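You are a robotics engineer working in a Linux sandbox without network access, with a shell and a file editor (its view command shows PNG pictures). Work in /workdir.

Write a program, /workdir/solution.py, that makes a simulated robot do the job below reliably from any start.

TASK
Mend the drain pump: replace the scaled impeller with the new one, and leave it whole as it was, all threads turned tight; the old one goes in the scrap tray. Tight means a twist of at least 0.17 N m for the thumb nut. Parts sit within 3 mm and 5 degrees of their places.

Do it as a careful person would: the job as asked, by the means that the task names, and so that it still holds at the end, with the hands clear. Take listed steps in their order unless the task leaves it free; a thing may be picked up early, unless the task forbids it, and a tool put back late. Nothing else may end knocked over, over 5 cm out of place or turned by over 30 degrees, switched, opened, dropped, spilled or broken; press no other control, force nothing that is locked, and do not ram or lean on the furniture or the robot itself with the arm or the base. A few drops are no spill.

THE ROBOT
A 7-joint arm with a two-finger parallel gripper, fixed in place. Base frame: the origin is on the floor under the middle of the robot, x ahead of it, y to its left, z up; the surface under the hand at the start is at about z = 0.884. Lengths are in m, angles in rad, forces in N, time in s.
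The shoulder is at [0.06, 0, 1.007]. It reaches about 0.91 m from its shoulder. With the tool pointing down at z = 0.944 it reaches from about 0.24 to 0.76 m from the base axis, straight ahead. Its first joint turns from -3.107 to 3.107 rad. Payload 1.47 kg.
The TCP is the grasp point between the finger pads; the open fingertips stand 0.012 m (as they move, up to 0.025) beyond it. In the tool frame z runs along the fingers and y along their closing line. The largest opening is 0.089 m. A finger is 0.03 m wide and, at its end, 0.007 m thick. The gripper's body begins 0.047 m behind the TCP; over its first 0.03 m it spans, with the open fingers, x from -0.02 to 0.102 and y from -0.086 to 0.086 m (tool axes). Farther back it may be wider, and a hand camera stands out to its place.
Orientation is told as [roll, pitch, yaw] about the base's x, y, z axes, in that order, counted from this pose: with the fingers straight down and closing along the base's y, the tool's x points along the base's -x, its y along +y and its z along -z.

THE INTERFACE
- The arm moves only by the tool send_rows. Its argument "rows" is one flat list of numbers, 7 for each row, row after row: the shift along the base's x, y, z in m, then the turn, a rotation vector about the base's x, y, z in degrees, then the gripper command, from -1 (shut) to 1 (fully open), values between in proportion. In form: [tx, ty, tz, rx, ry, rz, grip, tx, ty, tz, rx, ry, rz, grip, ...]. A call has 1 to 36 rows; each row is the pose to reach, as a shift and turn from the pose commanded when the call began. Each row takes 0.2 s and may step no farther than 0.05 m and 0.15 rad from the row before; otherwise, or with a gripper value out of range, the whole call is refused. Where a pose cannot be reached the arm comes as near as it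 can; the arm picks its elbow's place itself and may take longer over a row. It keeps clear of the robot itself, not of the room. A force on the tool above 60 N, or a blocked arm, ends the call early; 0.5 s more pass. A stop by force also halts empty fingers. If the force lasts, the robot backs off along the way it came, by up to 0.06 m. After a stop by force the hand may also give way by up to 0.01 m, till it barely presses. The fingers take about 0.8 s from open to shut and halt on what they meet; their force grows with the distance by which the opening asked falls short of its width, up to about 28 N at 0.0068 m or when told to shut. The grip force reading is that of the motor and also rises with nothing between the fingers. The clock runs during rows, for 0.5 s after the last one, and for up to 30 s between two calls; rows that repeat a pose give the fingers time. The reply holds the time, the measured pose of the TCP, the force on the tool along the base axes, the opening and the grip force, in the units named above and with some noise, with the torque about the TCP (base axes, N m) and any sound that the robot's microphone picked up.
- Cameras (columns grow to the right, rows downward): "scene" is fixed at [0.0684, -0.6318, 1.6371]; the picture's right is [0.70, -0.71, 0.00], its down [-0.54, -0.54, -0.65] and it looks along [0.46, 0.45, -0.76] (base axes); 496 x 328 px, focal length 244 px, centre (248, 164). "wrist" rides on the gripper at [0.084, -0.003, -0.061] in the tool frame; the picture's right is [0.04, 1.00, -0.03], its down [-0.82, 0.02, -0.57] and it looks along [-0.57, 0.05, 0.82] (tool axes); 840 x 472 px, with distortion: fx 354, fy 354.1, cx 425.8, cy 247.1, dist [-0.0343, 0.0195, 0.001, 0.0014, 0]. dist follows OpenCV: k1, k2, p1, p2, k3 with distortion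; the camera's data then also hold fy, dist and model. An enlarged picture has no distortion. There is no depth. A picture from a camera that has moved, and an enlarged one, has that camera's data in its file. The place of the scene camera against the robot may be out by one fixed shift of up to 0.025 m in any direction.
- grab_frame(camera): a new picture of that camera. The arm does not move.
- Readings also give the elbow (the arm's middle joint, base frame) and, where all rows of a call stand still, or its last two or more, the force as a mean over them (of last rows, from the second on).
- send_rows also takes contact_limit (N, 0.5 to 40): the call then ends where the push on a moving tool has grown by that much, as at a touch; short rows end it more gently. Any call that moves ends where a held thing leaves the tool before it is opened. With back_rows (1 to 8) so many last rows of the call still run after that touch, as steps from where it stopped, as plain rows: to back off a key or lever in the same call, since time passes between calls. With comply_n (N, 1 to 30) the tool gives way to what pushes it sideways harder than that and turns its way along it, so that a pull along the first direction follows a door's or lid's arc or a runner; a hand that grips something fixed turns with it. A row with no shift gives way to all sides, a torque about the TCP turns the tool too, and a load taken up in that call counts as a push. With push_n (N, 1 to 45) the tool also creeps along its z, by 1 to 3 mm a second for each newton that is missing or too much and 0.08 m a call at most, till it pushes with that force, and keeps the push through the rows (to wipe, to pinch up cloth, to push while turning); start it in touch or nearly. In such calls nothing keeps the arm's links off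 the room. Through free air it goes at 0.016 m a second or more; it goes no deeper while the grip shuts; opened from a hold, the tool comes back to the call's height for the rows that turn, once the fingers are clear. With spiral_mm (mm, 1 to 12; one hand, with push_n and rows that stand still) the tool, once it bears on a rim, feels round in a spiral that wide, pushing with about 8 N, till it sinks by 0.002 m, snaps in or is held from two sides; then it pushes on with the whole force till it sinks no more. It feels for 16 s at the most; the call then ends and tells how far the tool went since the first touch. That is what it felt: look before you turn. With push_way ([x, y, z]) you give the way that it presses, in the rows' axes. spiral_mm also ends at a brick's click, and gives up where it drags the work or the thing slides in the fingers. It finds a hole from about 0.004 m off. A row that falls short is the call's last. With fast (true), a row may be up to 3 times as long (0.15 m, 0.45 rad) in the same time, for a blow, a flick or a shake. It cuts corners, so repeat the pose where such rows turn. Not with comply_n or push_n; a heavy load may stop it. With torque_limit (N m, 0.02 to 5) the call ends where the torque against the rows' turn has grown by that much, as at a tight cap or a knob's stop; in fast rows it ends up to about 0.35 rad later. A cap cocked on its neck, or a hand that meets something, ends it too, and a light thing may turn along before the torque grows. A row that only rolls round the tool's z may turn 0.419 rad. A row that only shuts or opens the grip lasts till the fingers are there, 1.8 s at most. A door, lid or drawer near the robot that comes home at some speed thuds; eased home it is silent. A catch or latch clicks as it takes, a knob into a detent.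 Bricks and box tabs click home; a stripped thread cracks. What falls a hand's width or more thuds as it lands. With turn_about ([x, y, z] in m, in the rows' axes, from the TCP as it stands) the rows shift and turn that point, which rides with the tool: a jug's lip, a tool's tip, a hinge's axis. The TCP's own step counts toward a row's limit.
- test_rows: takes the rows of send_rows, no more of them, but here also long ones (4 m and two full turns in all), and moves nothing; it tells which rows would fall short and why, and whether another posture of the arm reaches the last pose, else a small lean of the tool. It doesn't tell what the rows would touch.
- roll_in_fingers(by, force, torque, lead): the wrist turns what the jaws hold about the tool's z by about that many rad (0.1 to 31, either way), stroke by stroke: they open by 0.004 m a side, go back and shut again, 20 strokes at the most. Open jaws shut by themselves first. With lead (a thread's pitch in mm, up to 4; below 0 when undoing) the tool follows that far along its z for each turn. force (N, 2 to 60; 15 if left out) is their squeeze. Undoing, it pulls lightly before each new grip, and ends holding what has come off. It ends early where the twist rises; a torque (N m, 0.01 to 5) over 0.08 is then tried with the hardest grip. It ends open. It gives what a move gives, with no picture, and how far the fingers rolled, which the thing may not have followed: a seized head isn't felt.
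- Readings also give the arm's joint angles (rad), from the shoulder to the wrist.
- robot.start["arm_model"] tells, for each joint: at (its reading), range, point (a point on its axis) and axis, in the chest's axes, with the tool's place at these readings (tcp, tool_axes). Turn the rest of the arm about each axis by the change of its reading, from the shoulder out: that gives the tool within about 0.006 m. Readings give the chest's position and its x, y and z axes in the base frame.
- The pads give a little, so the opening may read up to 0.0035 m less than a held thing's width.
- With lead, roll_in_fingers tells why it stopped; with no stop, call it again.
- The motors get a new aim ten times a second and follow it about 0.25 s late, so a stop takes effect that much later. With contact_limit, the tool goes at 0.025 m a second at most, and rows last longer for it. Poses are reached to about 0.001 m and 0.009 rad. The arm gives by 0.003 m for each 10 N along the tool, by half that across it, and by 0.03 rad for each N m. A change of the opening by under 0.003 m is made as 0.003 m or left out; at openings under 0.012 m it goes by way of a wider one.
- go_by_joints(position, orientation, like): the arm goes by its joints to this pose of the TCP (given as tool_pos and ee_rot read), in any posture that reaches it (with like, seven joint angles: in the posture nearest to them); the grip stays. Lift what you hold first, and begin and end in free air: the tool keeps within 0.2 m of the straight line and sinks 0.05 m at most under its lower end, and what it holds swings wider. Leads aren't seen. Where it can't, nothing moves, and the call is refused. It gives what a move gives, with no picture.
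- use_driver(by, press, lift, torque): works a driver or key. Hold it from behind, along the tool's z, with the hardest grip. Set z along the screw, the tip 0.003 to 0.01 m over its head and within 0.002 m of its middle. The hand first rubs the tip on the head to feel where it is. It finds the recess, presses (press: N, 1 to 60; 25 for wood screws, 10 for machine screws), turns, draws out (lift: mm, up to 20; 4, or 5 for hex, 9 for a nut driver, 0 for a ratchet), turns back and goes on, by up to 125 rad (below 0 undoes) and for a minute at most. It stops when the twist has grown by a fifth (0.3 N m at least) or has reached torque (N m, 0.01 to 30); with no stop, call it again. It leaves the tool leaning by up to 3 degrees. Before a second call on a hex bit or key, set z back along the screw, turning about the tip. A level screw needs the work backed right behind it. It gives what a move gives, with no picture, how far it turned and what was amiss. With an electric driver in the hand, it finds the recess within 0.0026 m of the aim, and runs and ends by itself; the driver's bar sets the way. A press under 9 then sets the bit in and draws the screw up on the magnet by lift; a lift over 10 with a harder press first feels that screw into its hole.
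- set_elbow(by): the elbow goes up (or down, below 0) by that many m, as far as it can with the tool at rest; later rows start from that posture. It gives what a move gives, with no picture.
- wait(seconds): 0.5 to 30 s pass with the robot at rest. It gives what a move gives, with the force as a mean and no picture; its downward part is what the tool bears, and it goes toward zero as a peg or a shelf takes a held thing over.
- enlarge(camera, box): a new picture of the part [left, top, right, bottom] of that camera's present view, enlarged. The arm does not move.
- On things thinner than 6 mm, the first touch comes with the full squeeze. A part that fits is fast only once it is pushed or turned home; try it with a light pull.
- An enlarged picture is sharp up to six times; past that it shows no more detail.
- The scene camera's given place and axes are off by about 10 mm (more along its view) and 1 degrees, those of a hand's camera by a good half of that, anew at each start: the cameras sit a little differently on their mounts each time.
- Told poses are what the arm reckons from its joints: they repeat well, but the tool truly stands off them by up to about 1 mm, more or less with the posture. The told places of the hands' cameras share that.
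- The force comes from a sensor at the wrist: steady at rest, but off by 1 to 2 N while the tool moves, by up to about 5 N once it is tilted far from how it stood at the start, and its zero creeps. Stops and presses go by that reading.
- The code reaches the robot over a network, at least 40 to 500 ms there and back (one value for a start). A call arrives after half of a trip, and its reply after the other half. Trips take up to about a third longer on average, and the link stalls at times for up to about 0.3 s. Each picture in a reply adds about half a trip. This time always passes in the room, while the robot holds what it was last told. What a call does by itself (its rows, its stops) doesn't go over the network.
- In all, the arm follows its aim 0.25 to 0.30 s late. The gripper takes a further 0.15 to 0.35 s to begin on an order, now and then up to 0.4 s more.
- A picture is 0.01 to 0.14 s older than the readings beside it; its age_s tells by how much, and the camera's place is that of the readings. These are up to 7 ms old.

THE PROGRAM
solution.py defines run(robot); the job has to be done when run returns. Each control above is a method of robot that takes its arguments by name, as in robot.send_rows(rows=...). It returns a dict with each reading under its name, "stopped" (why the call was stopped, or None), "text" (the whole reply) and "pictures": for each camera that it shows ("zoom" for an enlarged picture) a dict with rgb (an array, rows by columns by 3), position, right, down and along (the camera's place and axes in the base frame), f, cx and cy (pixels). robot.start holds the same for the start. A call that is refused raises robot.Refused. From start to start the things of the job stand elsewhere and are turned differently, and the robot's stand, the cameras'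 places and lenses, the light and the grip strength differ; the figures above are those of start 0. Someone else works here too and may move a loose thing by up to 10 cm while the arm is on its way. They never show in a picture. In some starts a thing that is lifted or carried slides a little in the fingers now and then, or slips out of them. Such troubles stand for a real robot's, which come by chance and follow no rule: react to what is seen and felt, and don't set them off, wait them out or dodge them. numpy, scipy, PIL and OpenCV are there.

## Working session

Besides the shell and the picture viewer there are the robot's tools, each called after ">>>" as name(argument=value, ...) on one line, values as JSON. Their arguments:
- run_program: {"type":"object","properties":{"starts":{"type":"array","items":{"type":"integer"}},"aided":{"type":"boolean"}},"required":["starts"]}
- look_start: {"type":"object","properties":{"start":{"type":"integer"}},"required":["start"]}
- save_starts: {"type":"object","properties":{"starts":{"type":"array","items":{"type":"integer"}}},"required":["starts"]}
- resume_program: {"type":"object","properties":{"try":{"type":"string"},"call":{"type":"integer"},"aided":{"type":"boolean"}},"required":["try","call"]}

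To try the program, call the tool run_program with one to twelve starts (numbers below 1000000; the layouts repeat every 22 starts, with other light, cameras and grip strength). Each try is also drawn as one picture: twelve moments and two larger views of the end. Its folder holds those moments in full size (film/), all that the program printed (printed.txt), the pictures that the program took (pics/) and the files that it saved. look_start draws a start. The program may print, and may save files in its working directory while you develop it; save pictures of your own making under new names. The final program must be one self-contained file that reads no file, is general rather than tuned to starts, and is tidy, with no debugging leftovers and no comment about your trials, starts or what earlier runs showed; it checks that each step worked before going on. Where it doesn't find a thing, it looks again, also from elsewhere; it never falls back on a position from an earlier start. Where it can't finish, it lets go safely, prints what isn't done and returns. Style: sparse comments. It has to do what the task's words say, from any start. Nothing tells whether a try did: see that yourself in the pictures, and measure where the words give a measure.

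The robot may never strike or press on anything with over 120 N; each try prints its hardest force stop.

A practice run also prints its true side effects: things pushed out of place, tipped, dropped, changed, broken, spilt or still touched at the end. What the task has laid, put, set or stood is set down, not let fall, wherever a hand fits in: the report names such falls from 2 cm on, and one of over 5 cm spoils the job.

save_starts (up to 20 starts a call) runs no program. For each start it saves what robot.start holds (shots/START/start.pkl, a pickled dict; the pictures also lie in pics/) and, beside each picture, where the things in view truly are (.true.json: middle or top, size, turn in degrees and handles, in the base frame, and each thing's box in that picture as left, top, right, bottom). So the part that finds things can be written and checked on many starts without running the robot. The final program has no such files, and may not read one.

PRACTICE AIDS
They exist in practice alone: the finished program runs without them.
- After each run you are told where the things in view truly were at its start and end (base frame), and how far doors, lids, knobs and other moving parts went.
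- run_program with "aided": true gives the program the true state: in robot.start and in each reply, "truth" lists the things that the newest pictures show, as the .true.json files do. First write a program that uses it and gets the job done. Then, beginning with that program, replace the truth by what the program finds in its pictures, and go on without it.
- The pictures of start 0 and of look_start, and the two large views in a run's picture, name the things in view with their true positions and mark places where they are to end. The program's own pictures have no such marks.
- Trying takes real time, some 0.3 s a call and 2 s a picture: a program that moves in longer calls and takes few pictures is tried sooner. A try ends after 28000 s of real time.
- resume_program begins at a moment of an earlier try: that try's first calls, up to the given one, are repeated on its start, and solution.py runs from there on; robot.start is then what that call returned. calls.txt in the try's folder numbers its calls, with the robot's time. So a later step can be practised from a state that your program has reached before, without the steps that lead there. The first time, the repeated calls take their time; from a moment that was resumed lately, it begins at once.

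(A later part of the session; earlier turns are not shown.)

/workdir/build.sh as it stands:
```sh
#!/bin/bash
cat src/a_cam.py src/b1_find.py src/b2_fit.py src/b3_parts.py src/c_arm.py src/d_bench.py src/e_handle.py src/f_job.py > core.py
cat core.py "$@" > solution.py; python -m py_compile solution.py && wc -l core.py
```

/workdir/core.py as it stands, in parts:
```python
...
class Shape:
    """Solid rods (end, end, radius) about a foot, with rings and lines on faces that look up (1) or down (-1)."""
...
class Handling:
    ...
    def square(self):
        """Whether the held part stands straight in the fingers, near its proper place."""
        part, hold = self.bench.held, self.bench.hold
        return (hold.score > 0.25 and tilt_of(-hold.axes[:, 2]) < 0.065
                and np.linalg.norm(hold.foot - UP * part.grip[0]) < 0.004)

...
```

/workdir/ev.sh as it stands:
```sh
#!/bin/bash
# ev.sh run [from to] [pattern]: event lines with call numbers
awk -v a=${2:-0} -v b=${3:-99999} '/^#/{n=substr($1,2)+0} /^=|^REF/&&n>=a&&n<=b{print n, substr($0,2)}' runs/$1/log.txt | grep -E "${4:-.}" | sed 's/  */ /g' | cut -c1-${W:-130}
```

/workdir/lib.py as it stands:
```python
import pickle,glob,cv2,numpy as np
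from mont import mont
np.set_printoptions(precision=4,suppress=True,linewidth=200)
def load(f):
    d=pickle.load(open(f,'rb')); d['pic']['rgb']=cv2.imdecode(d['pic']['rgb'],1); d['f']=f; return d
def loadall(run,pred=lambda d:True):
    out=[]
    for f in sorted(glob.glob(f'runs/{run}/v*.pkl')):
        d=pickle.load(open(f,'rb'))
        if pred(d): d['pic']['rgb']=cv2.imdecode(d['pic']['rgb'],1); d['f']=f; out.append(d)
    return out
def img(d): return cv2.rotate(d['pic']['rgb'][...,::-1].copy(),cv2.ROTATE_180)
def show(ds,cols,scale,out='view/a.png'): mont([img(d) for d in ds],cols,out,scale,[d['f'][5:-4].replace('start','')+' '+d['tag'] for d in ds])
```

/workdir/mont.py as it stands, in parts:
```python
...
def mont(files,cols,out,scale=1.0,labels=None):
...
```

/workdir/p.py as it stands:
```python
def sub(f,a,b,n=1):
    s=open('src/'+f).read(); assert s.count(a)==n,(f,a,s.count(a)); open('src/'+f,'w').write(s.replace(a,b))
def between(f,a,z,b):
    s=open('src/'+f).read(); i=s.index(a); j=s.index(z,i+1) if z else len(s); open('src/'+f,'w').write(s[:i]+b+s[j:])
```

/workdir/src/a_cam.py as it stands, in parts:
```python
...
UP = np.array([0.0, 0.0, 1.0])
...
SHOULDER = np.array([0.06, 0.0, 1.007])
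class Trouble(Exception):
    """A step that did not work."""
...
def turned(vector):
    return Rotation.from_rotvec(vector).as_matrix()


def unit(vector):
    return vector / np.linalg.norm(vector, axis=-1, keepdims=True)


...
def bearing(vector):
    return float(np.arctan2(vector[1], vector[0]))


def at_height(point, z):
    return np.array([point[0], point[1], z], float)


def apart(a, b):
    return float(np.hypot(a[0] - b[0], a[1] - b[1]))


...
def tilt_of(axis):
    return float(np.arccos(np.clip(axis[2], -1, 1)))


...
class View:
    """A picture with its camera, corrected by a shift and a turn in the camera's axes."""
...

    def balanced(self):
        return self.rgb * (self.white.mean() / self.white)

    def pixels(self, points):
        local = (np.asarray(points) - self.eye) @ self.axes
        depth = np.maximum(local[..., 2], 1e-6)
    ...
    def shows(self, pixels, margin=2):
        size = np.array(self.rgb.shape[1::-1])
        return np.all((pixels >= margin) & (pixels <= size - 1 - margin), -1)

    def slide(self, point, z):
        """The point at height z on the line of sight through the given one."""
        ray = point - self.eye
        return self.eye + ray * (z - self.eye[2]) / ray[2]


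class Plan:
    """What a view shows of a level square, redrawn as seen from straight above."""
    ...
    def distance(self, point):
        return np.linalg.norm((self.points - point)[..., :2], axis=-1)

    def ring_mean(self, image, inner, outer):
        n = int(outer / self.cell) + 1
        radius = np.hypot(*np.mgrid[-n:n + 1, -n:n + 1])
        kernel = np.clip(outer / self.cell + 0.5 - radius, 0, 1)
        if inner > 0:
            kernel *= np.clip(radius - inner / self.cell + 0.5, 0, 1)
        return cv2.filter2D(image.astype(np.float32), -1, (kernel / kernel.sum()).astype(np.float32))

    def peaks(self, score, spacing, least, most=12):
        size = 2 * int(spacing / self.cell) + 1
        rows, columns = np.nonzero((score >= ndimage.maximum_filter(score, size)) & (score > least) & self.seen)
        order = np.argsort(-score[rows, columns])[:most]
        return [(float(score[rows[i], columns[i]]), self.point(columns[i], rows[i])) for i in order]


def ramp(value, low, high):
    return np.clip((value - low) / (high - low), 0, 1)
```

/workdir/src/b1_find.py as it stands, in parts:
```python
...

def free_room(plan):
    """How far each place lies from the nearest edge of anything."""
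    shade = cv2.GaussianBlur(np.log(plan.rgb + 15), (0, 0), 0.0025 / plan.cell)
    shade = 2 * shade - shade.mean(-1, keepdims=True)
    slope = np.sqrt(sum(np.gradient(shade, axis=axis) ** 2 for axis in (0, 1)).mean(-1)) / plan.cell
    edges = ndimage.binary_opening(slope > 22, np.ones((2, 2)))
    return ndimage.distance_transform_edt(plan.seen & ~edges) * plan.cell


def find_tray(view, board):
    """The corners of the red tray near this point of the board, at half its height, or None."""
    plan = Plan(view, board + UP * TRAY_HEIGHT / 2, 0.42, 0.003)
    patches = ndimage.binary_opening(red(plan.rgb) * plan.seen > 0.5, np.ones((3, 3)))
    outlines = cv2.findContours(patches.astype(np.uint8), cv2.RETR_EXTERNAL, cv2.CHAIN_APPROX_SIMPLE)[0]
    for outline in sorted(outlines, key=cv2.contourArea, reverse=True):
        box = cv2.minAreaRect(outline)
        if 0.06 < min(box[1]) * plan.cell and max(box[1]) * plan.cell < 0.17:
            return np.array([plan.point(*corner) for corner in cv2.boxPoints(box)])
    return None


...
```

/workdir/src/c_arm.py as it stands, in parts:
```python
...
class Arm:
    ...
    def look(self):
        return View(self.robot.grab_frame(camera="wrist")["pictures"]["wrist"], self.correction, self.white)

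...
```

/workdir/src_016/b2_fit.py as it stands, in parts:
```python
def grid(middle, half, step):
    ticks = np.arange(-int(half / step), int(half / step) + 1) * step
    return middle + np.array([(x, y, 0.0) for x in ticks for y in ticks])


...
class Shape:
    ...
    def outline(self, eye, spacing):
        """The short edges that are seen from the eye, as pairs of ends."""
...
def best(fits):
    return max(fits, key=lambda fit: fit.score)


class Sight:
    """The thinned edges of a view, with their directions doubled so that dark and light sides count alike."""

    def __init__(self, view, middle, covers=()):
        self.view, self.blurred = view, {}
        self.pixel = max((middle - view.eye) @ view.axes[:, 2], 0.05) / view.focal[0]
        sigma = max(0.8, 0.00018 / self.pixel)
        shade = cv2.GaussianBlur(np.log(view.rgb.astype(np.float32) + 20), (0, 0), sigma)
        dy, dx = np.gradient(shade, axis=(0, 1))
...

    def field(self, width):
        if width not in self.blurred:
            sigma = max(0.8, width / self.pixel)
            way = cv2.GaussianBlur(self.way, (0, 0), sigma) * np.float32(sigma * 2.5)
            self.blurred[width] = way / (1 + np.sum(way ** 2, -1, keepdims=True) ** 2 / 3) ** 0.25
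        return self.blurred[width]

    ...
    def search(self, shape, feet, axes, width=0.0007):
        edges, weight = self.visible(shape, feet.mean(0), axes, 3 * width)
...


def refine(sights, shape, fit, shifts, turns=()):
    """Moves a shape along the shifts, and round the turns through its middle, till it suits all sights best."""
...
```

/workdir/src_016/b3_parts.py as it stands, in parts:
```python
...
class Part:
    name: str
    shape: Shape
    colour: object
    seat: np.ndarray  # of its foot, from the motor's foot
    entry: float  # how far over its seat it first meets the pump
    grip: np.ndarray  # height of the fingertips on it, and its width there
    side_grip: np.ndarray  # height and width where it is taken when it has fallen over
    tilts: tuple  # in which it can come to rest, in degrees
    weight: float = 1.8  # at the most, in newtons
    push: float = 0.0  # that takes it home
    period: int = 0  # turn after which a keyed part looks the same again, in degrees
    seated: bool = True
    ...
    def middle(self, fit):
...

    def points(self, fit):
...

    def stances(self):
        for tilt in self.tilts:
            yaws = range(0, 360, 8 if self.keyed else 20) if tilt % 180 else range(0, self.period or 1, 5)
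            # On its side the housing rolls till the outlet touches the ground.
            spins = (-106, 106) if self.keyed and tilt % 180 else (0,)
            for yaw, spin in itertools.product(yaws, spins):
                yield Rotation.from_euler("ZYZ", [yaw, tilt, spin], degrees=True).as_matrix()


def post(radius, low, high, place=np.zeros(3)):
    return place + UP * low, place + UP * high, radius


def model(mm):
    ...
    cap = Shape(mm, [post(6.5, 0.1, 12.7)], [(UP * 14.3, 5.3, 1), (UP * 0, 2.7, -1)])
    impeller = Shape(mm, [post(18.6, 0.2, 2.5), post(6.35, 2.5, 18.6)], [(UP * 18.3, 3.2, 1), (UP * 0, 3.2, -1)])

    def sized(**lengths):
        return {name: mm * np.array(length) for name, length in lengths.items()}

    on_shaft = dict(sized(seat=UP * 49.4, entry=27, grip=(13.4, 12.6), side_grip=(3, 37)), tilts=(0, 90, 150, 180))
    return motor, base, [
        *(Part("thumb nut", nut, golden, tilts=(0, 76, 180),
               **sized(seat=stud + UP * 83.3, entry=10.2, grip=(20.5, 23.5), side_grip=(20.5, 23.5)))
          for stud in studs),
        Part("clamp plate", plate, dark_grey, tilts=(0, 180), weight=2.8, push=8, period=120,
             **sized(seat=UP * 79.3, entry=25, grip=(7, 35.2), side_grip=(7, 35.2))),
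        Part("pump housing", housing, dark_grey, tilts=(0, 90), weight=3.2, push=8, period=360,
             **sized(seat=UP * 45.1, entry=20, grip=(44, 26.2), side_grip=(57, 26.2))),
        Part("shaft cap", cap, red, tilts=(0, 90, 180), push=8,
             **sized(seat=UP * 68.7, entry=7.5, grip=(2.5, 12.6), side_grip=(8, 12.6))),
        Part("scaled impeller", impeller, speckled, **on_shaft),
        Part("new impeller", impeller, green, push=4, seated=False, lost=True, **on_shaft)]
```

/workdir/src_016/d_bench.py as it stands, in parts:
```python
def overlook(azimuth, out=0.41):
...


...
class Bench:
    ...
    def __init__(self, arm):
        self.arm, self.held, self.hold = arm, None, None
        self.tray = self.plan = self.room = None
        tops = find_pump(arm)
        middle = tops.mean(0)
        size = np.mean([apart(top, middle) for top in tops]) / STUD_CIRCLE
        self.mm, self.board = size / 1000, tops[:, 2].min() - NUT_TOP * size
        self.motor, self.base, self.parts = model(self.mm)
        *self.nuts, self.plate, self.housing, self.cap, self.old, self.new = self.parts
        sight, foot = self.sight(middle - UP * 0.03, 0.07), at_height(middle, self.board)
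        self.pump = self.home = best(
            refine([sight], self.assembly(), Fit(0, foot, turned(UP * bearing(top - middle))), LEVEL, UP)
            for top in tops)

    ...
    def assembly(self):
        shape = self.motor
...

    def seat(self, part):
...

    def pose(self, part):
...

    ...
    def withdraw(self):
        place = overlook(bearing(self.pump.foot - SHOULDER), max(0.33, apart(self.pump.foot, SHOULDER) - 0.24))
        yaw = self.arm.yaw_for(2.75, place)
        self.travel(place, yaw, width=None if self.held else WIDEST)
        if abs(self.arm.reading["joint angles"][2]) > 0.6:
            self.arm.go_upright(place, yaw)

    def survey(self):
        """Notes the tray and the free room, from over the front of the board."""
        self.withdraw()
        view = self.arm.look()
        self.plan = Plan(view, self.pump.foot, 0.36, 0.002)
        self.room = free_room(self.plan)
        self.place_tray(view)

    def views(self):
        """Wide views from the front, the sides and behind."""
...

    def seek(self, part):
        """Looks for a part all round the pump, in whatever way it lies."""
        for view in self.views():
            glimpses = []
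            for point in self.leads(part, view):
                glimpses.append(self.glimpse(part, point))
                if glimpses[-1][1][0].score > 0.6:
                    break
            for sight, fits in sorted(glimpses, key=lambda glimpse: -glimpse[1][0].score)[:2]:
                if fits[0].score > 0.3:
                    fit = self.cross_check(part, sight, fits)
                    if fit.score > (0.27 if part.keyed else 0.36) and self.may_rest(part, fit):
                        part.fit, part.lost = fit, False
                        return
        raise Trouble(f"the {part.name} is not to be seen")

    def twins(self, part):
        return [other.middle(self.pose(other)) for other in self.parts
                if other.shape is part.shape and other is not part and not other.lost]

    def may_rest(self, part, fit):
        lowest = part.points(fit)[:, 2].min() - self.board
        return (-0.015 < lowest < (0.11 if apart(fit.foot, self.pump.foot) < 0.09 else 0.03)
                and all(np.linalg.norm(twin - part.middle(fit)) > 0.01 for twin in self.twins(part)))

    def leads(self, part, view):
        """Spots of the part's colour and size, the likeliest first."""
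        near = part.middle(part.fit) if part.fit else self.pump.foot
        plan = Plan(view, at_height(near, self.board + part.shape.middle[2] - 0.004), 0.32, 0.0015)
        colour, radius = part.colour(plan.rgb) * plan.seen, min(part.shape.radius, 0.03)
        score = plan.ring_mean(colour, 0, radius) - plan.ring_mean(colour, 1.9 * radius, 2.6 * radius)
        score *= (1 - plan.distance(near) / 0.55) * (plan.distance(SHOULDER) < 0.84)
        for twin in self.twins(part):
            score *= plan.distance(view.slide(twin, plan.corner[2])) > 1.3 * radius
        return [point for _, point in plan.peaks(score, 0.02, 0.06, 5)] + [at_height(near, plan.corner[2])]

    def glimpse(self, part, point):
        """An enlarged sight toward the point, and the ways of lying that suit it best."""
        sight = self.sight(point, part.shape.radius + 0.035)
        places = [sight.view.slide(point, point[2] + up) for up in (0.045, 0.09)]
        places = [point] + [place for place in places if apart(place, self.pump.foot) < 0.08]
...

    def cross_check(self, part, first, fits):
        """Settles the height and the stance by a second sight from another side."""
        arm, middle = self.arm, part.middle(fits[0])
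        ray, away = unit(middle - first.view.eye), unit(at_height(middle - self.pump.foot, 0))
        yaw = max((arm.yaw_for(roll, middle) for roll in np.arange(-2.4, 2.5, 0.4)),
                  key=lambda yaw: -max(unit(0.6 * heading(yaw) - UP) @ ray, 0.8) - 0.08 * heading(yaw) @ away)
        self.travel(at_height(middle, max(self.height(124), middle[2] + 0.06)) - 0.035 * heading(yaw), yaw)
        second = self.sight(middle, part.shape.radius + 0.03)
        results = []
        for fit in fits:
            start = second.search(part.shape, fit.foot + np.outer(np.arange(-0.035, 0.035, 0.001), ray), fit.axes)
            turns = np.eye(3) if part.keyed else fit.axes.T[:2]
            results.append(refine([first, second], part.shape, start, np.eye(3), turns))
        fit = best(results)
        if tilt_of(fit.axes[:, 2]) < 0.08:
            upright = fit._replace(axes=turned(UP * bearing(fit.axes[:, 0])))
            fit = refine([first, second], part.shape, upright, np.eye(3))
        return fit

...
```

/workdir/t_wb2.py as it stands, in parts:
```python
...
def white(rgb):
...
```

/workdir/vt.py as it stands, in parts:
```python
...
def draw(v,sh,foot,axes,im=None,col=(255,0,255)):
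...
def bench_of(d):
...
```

View /workdir/view/a.png

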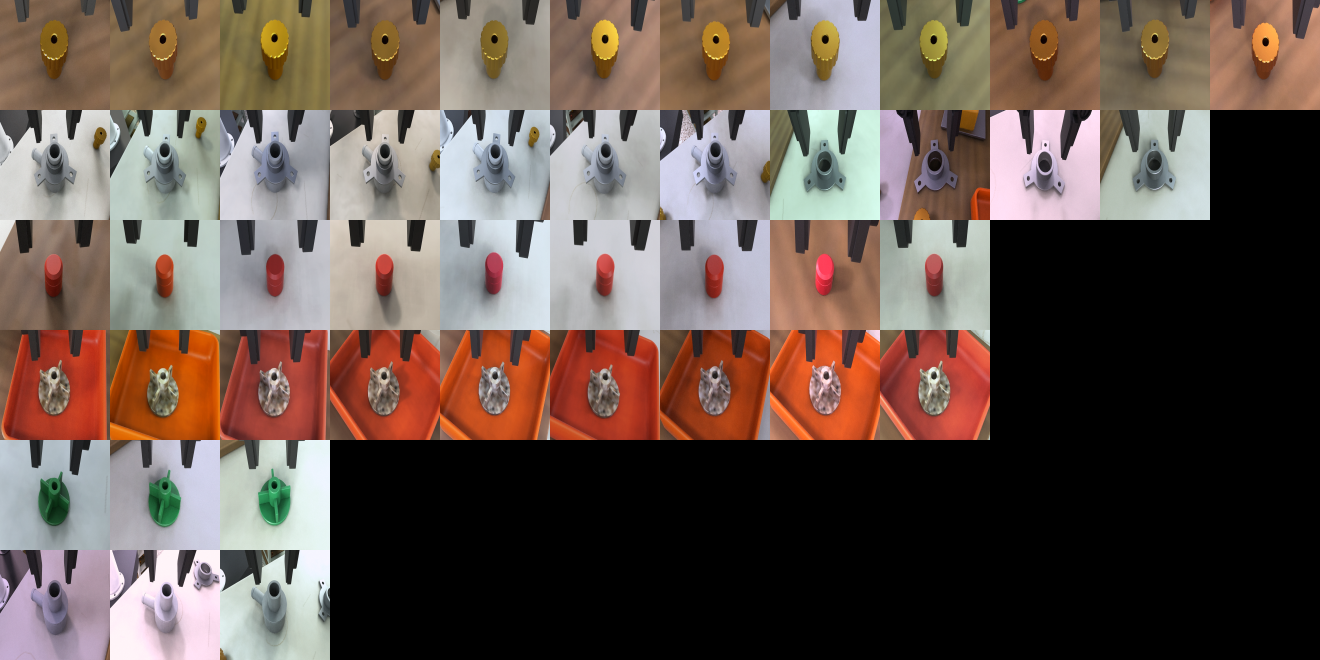

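```bash
cd /workdir && cat > e2.py <<'E'
from p import *
sub('a_cam.py','''    def balanced(self):
        return self.rgb * (self.white.mean() / self.white)
''','''    def balanced(self):
        """The picture without a strong colour cast. A slight one may be the things' own."""
        cast = np.log(self.white) - np.log(self.white).mean()
        return self.rgb * np.exp(-cast * ramp(np.ptp(cast), 0.1, 0.6)).astype(np.float32)
''')
sub('b1_find.py','''def free_room(plan):''','''def drab(rgb):
    return ramp((rgb.min(-1) + 10) / (rgb.max(-1) + 10), 0.5, 0.62)


def free_room(plan):''')
sub('b1_find.py','''def find_tray(''','''def change(plan, earlier):
    """How surely each place differs from an earlier plan of the same square."""
    ratio = cv2.GaussianBlur(np.log((plan.rgb + 15) / (earlier.rgb + 15)), (0, 0), 0.7)
    return np.where(earlier.seen, ramp(np.abs(ratio - np.median(ratio, (0, 1))).max(-1), 0.1, 0.22), 1)


def find_tray(''')
sub('b2_fit.py','''    def field(self, width):''','''    def sift(self, tint, known):
        """Drops the edges that lie away from this colour, and those of the known (shape, fit) pairs."""
        size = 2 * int(0.0009 / self.pixel) + 1
        kept = cv2.dilate((tint(self.view.balanced()) > 0.5).astype(np.uint8), np.ones((size, size)))
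        for shape, fit in known:
            edges = fit.foot + shape.outline(fit.axes.T @ (self.view.eye - fit.foot), 0.002) @ fit.axes.T
            cv2.polylines(kept, self.view.pixels(edges).round().astype(np.int32), False, 0, size)
        self.way *= kept[..., None]
        return self

    def field(self, width):''')
sub('b3_parts.py','''    colour: object
''','''    colour: object  # that tells it from its surroundings
    tint: object  # that it has in any light
''')
sub('b3_parts.py','''

def post(''','''
    def propped(self, upright):
        """The ways in which it may lean on something after a fall."""
        most, step, spins = (0.51, 0.125, np.arange(-2, 3) * 0.12) if self.keyed else (2.5, 0.35, [0])
        return [turned(lean) @ turned(UP * spin) @ upright
                for lean in grid(0, most, step) if np.linalg.norm(lean) < most for spin in spins]


def post(''')
sub('b3_parts.py','nut, golden, tilts','nut, golden, brass, tilts')
sub('b3_parts.py','plate, dark_grey, tilts','plate, dark_grey, drab, tilts')
sub('b3_parts.py','housing, dark_grey, tilts','housing, dark_grey, drab, tilts')
sub('b3_parts.py','cap, red, tilts','cap, red, red, tilts')
sub('b3_parts.py','impeller, speckled, **','impeller, speckled, drab, **')
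sub('b3_parts.py','impeller, green, push','impeller, green, green, push')
between('d_bench.py','    def seek(self, part):','    def cross_check(','''    def seek(self, part):
        """Looks for a part all round the pump, in whatever way it lies."""
        for rank, view in enumerate(self.views()):
            glimpses = []
            for point in self.leads(part, view, self.first_view if part.fit and not rank else None):
                glimpses.append(self.glimpse(part, point))
                if glimpses[-1][1][0].score > (0.45 if part.keyed else 0.6):
                    break
            for sight, fits in sorted(glimpses, key=lambda glimpse: -glimpse[1][0].score)[:2]:
                if fits[0].score > (0.25 if part.keyed else 0.3):
                    fit = self.cross_check(part, sight, fits)
                    if fit.score > (0.27 if part.keyed else 0.36) and self.may_rest(part, fit):
                        part.fit, part.lost = fit, False
                        return
        raise Trouble(f"the {part.name} is not to be seen")

    def may_rest(self, part, fit):
        lowest = part.points(fit)[:, 2].min() - self.board
        return -0.015 < lowest < (0.11 if apart(fit.foot, self.pump.foot) < 0.09 else 0.03)

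    def sight_for(self, part, point, radius):
        """A sight that leaves out what cannot belong to a lost part."""
        known = [(other.shape, other.fit) for other in self.parts if not (other.seated or other.lost)]
        return self.sight(point, radius).sift(part.tint, [(self.assembly(), self.pump), *known])

    def leads(self, part, view, earlier):
        """Spots of the part's colour and size, above all new ones, and the places under where it was lost."""
        near = part.middle(part.fit) if part.fit else self.pump.foot
        below = at_height(near, self.board + part.shape.middle[2] - 0.004)
        plan = Plan(view, below, 0.36, 0.0015)
        colour, radius = part.colour(plan.rgb) * plan.seen, min(part.shape.radius, 0.03)
        if earlier:
            new = change(plan, Plan(earlier, below, 0.36, 0.0015)) * plan.seen
            colour = 0.3 * colour + 0.35 * new * (colour + part.tint(plan.rgb))
        score = plan.ring_mean(colour, 0, radius) - plan.ring_mean(colour, 1.9 * radius, 2.6 * radius)
        score *= (1 - plan.distance(near) / 0.6) * (plan.distance(SHOULDER) < 0.84)
        for other in self.parts:
            if other.colour is part.colour and not other.lost:
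                score *= plan.distance(view.slide(other.middle(self.pose(other)), below[2])) > radius
        leads = [point for _, point in plan.peaks(score, 1.2 * radius, 0.04, 5)] + [below]
        if part.fit and apart(near, self.pump.foot) < 0.09:
            leads.append(view.slide(self.seat(part) + part.shape.middle + UP * 0.01, below[2]))
        return leads

    def glimpse(self, part, point):
        """An enlarged sight toward the point, and the ways of lying that suit it best."""
        sight = self.sight_for(part, point, part.shape.radius + 0.035)
        poses = [(point, axes) for axes in part.stances()]
        for up in (0.04, 0.065, 0.09):
            place = sight.view.slide(point, point[2] + up)
            if apart(place, self.pump.foot) < 0.07:
                poses += [(place, axes) for axes in (*part.stances(), *part.propped(self.pump.axes))]
        step = 0.0018 if part.keyed else 0.001
        shifts = grid(0, 14.1 * step, step)
        fits = [sight.search(part.shape, place - axes @ part.shape.middle + shifts, axes, 0.7 * step)
                for place, axes in poses]
        fits = [refine([sight], part.shape, fit, np.eye(3), part.turns(fit)) for fit in ranked(fits)[:6]]
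        return sight, ranked(fits)

''')
sub('b2_fit.py','''class Sight:''','''def ranked(fits):
    return sorted(fits, key=lambda fit: -fit.score)


class Sight:''')
sub('b3_parts.py','''    def stances(self):''','''    def turns(self, fit):
        """The axes round which a turn shows."""
        return fit.axes.T[:3 if self.keyed else 2]

    def stances(self):''')
sub('d_bench.py','second = self.sight(middle, part.shape.radius + 0.03)','second = self.sight_for(part, middle, part.shape.radius + 0.03)')
sub('d_bench.py','''            turns = np.eye(3) if part.keyed else fit.axes.T[:2]
            results.append(refine([first, second], part.shape, start, np.eye(3), turns))
''','''            results.append(refine([first, second], part.shape, start, np.eye(3), part.turns(fit)))
''')
sub('d_bench.py','self.tray = self.plan = self.room = None','self.tray = self.plan = self.room = self.first_view = None')
sub('d_bench.py','''        view = self.arm.look()
        self.plan =''','''        view = self.arm.look()
        self.first_view = self.first_view or view
        self.plan =''')
sub('d_bench.py','place = overlook(bearing(self.pump.foot - SHOULDER), max(0.33, apart(self.pump.foot, SHOULDER) - 0.24))','place = overlook(bearing(self.home.foot - SHOULDER), max(0.33, apart(self.home.foot, SHOULDER) - 0.24))')
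E
python e2.py && ./build.sh && cat > t_gl.py <<'E'
# offline: run the glimpse on stored enlargements; compare with the truth
from vt import *
import pickle,glob,sys
def centre_point(v,z):
    c=(np.array(v.rgb.shape[1::-1])-1)/2
    ray=v.axes@np.array([*(c-v.centre)/v.focal,1]); return v.eye+ray*(z-v.eye[2])/ray[2]
def test(r,lo,hi,most=12):
    ims=[]
    for d in loadall(r,lambda d:d['tag']=='glimpse<seek'):
        n=int(d['f'][-8:-4])
        if not lo<=n<=hi or len(ims)>=most: continue
        b=bench_of(d); p=[p for p in b.parts if p.lost][0]; v=View(d['pic'],d['corr'],np.ones(3))
        pt=centre_point(v,b.board+p.shape.middle[2]-0.004)
        b.sight=lambda point,radius: Sight(v,point,b.arm.fingers)
        t0=time.time(); s,f=b.glimpse(p,pt); m=p.middle(f[0]); ray=unit(m-v.eye)
        T=[t for t in d['truth'] or [] if t['name']==p.name and all(np.linalg.norm(t['centre']-o.middle(b.pose(o)))>0.006 for o in b.parts if o.name==p.name and o is not p)]
        e=[(int(1e3*np.linalg.norm(np.cross(t['centre']-m,ray))),t['tilt']) for t in T]
        print(n,p.name[:8],'%.2f t%d z%d'%(f[0].score,np.degrees(tilt_of(f[0].axes[:,2])),1e3*(m[2]-b.board)),e,'%.0fs'%(time.time()-t0),end=' | ')
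        im=v.rgb[...,::-1].copy(); im[np.linalg.norm(s.way,axis=-1)>0.3]=(0,255,0)
        ims.append(cv2.resize(cv2.rotate(draw(v,p.shape,f[0].foot,f[0].axes,im),cv2.ROTATE_180),(330,330),interpolation=cv2.INTER_AREA))
    print(); return ims
if __name__=='__main__':
    ims=[]
    for a in sys.argv[1:]:
        r,lo,hi=a.split(':'); ims+=test(r,int(lo),int(hi))
    mont(ims[:12],4,'view/a.png',1)
E
./ev.sh 016_start57 0 200 "DROP|TROUBLE"; ./ev.sh 015_start44 0 900 "DROP|TROUBLE|CROSS" | head -8; python t_gl.py 016_start57:125:160
```

```text
1656 core.py
119 DROP thumb nut at [-18 32 145]
120 TROUBLE the hand stopped on its way: None
193 TROUBLE the thumb nut is not to be seen
25 CROSS new impel 0.61 [531.5 -337.9 893.7] y0.0 t0.0
176 TROUBLE the housing with its clamp plate has left the fingers
197 CROSS housing w 0.30 [432.1 -416.7 953.3] y-39.7 t0.0
202 TROUBLE the fingers have missed the housing with its clamp plate
223 CROSS housing w 0.30 [431.9 -416.7 952.5] y-39.7 t0.0
228 TROUBLE the fingers have missed the housing with its clamp plate
265 CROSS housing w 0.36 [432.8 -417.7 953.7] y-39.8 t0.0
270 TROUBLE the fingers have missed the housing with its clamp plate
126 thumb nu 0.37 t129 z49 [(93, 35)] 1s | 127 thumb nu 0.39 t140 z101 [(84, 35)] 2s | 128 thumb nu 0.51 t34 z101 [(0, 35)] 2s | 129 thumb nu 0.35 t86 z11 [(103, 35)] 0s | 130 thumb nu 0.03 t91 z7 [(227, 35)] 0s | 137 thumb nu 0.31 t106 z54 [(4, 35)] 3s | 138 thumb nu 0.25 t87 z8 [(42, 35)] 1s | 139 thumb nu 0.24 t87 z76 [(39, 35)] 2s | 140 thumb nu 0.17 t86 z11 [(80, 35)] 0s | 147 thumb nu 0.33 t110 z13 [(104, 35)] 1s | 148 thumb nu 0.16 t56 z99 [(44, 35)] 3s | 149 thumb nu 0.41 t52 z98 [(5, 35)] 2s | 
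```

View /workdir/view/a.png

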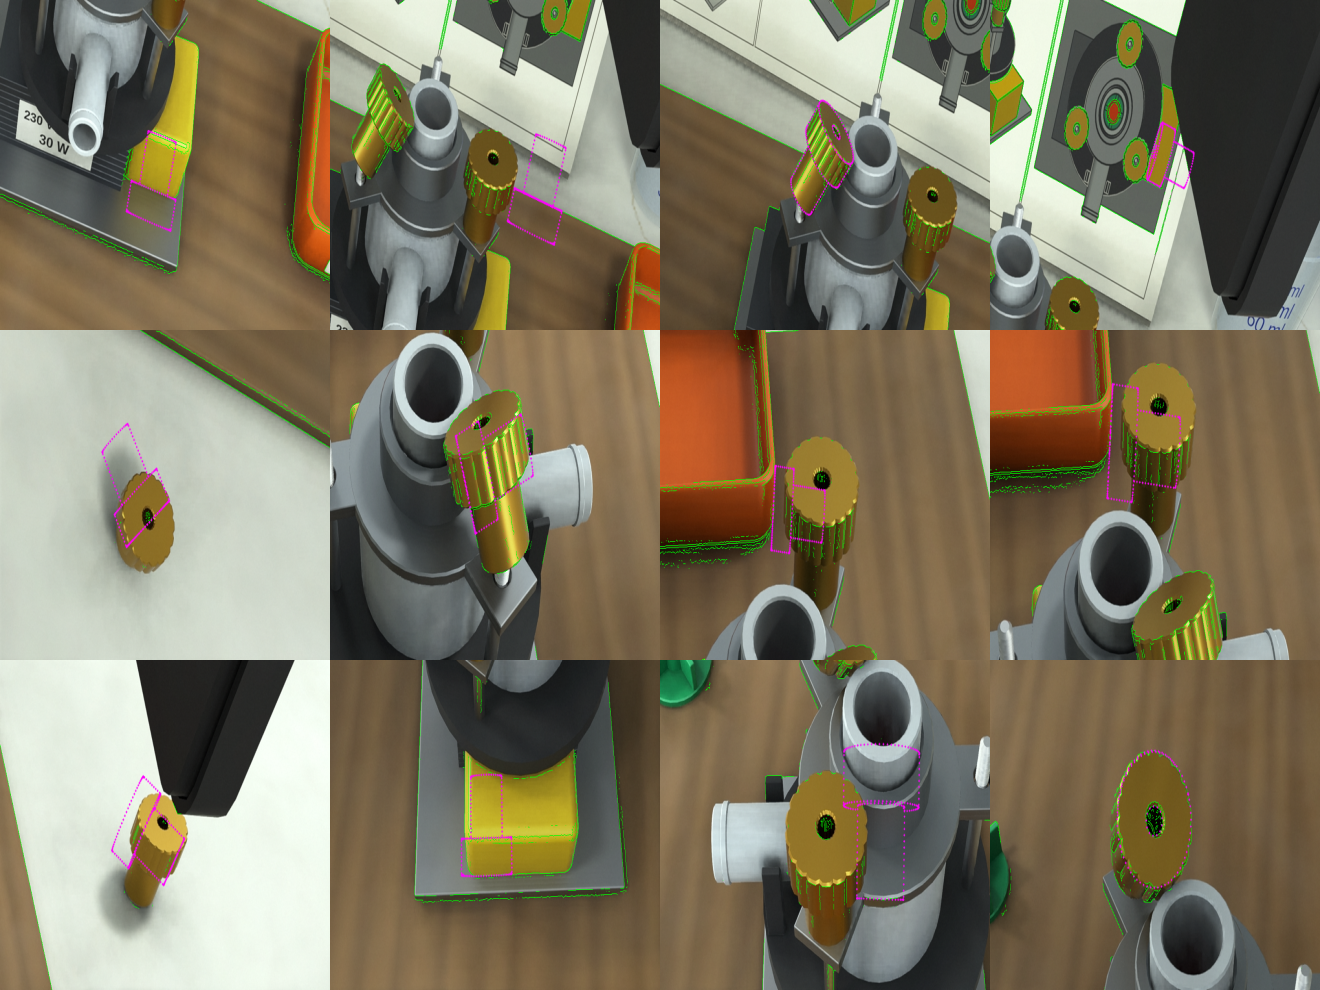

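```bash
cd /workdir && ./ev.sh 016_start53 0 900 "DROP|TROUBLE|CROSS|GRASP|CONFIRM shaft" | sed -n '/DROP shaft/,$p' | head -9; cat > t_fork.py <<'E'
from vt import *
ims=[]
ds=loadall('016_start53',lambda d:d['tag'] in('cross_check<seek','confirm<pick','inspect<lift_clear') and d['info'] and not d['info']['parts'][4][0])
print([d['f'][-8:-4]+d['tag'][:4] for d in ds][:14])
for d in ds:
    b=bench_of(d); v=View(d['pic'],d['corr']); im=v.rgb[...,::-1].copy()
    if apart(d['tip'],b.pump.foot)>0.1: continue
    sh=Shape(b.mm,[post(2,45.2,70,np.array([x,y,0.])) for x in(-36,-42) for y in(-11.5,11.5)])
    draw(v,sh,b.pump.foot,b.pump.axes,im); ims.append(cv2.resize(cv2.rotate(im,cv2.ROTATE_180),(440,440),interpolation=cv2.INTER_AREA))
mont(ims[:6],3,'view/a.png',1)
E
python t_fork.py
```

```text
288 DROP shaft cap at [0 0 114]
289 TROUBLE the hand stopped on its way: None
302 CROSS shaft cap 0.26 [640.3 -308.1 926.9] y54.2 t91.3 at [26 -253 29] true d[-5 268 24] t87
304 CROSS shaft cap 0.30 [700.7 -37.8 881.0] y-83.1 t89.0 at [39 22 -16] true d[-70 -1 70] t87
314 CROSS shaft cap 0.69 [631.1 -38.3 951.6] y-80.6 t89.2 at [-29 8 54] true d[0 0 -1] t87
314 GRASP [-0.0002 -0.0154 -0.0044] roll 1.52 [-0. 0.] 0.0132
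316 CONFIRM shaft cap True 0.62 [631.3 -38.5 951.6] y-80.2 t89.2 floor 54.3
319 TROUBLE the fingers do not get round the shaft cap
332 CROSS shaft cap 0.43 [631.9 -39.6 950.0] y-124.8 t89.6 at [-27 7 52] true d[-1 1 1] t87
['0270insp', '0288insp', '0302cros', '0304cros', '0314cros', '0316conf', '0332cros', '0334conf', '0350cros', '0352cros', '0354conf', '0370cros', '0372conf', '0388cros']
```

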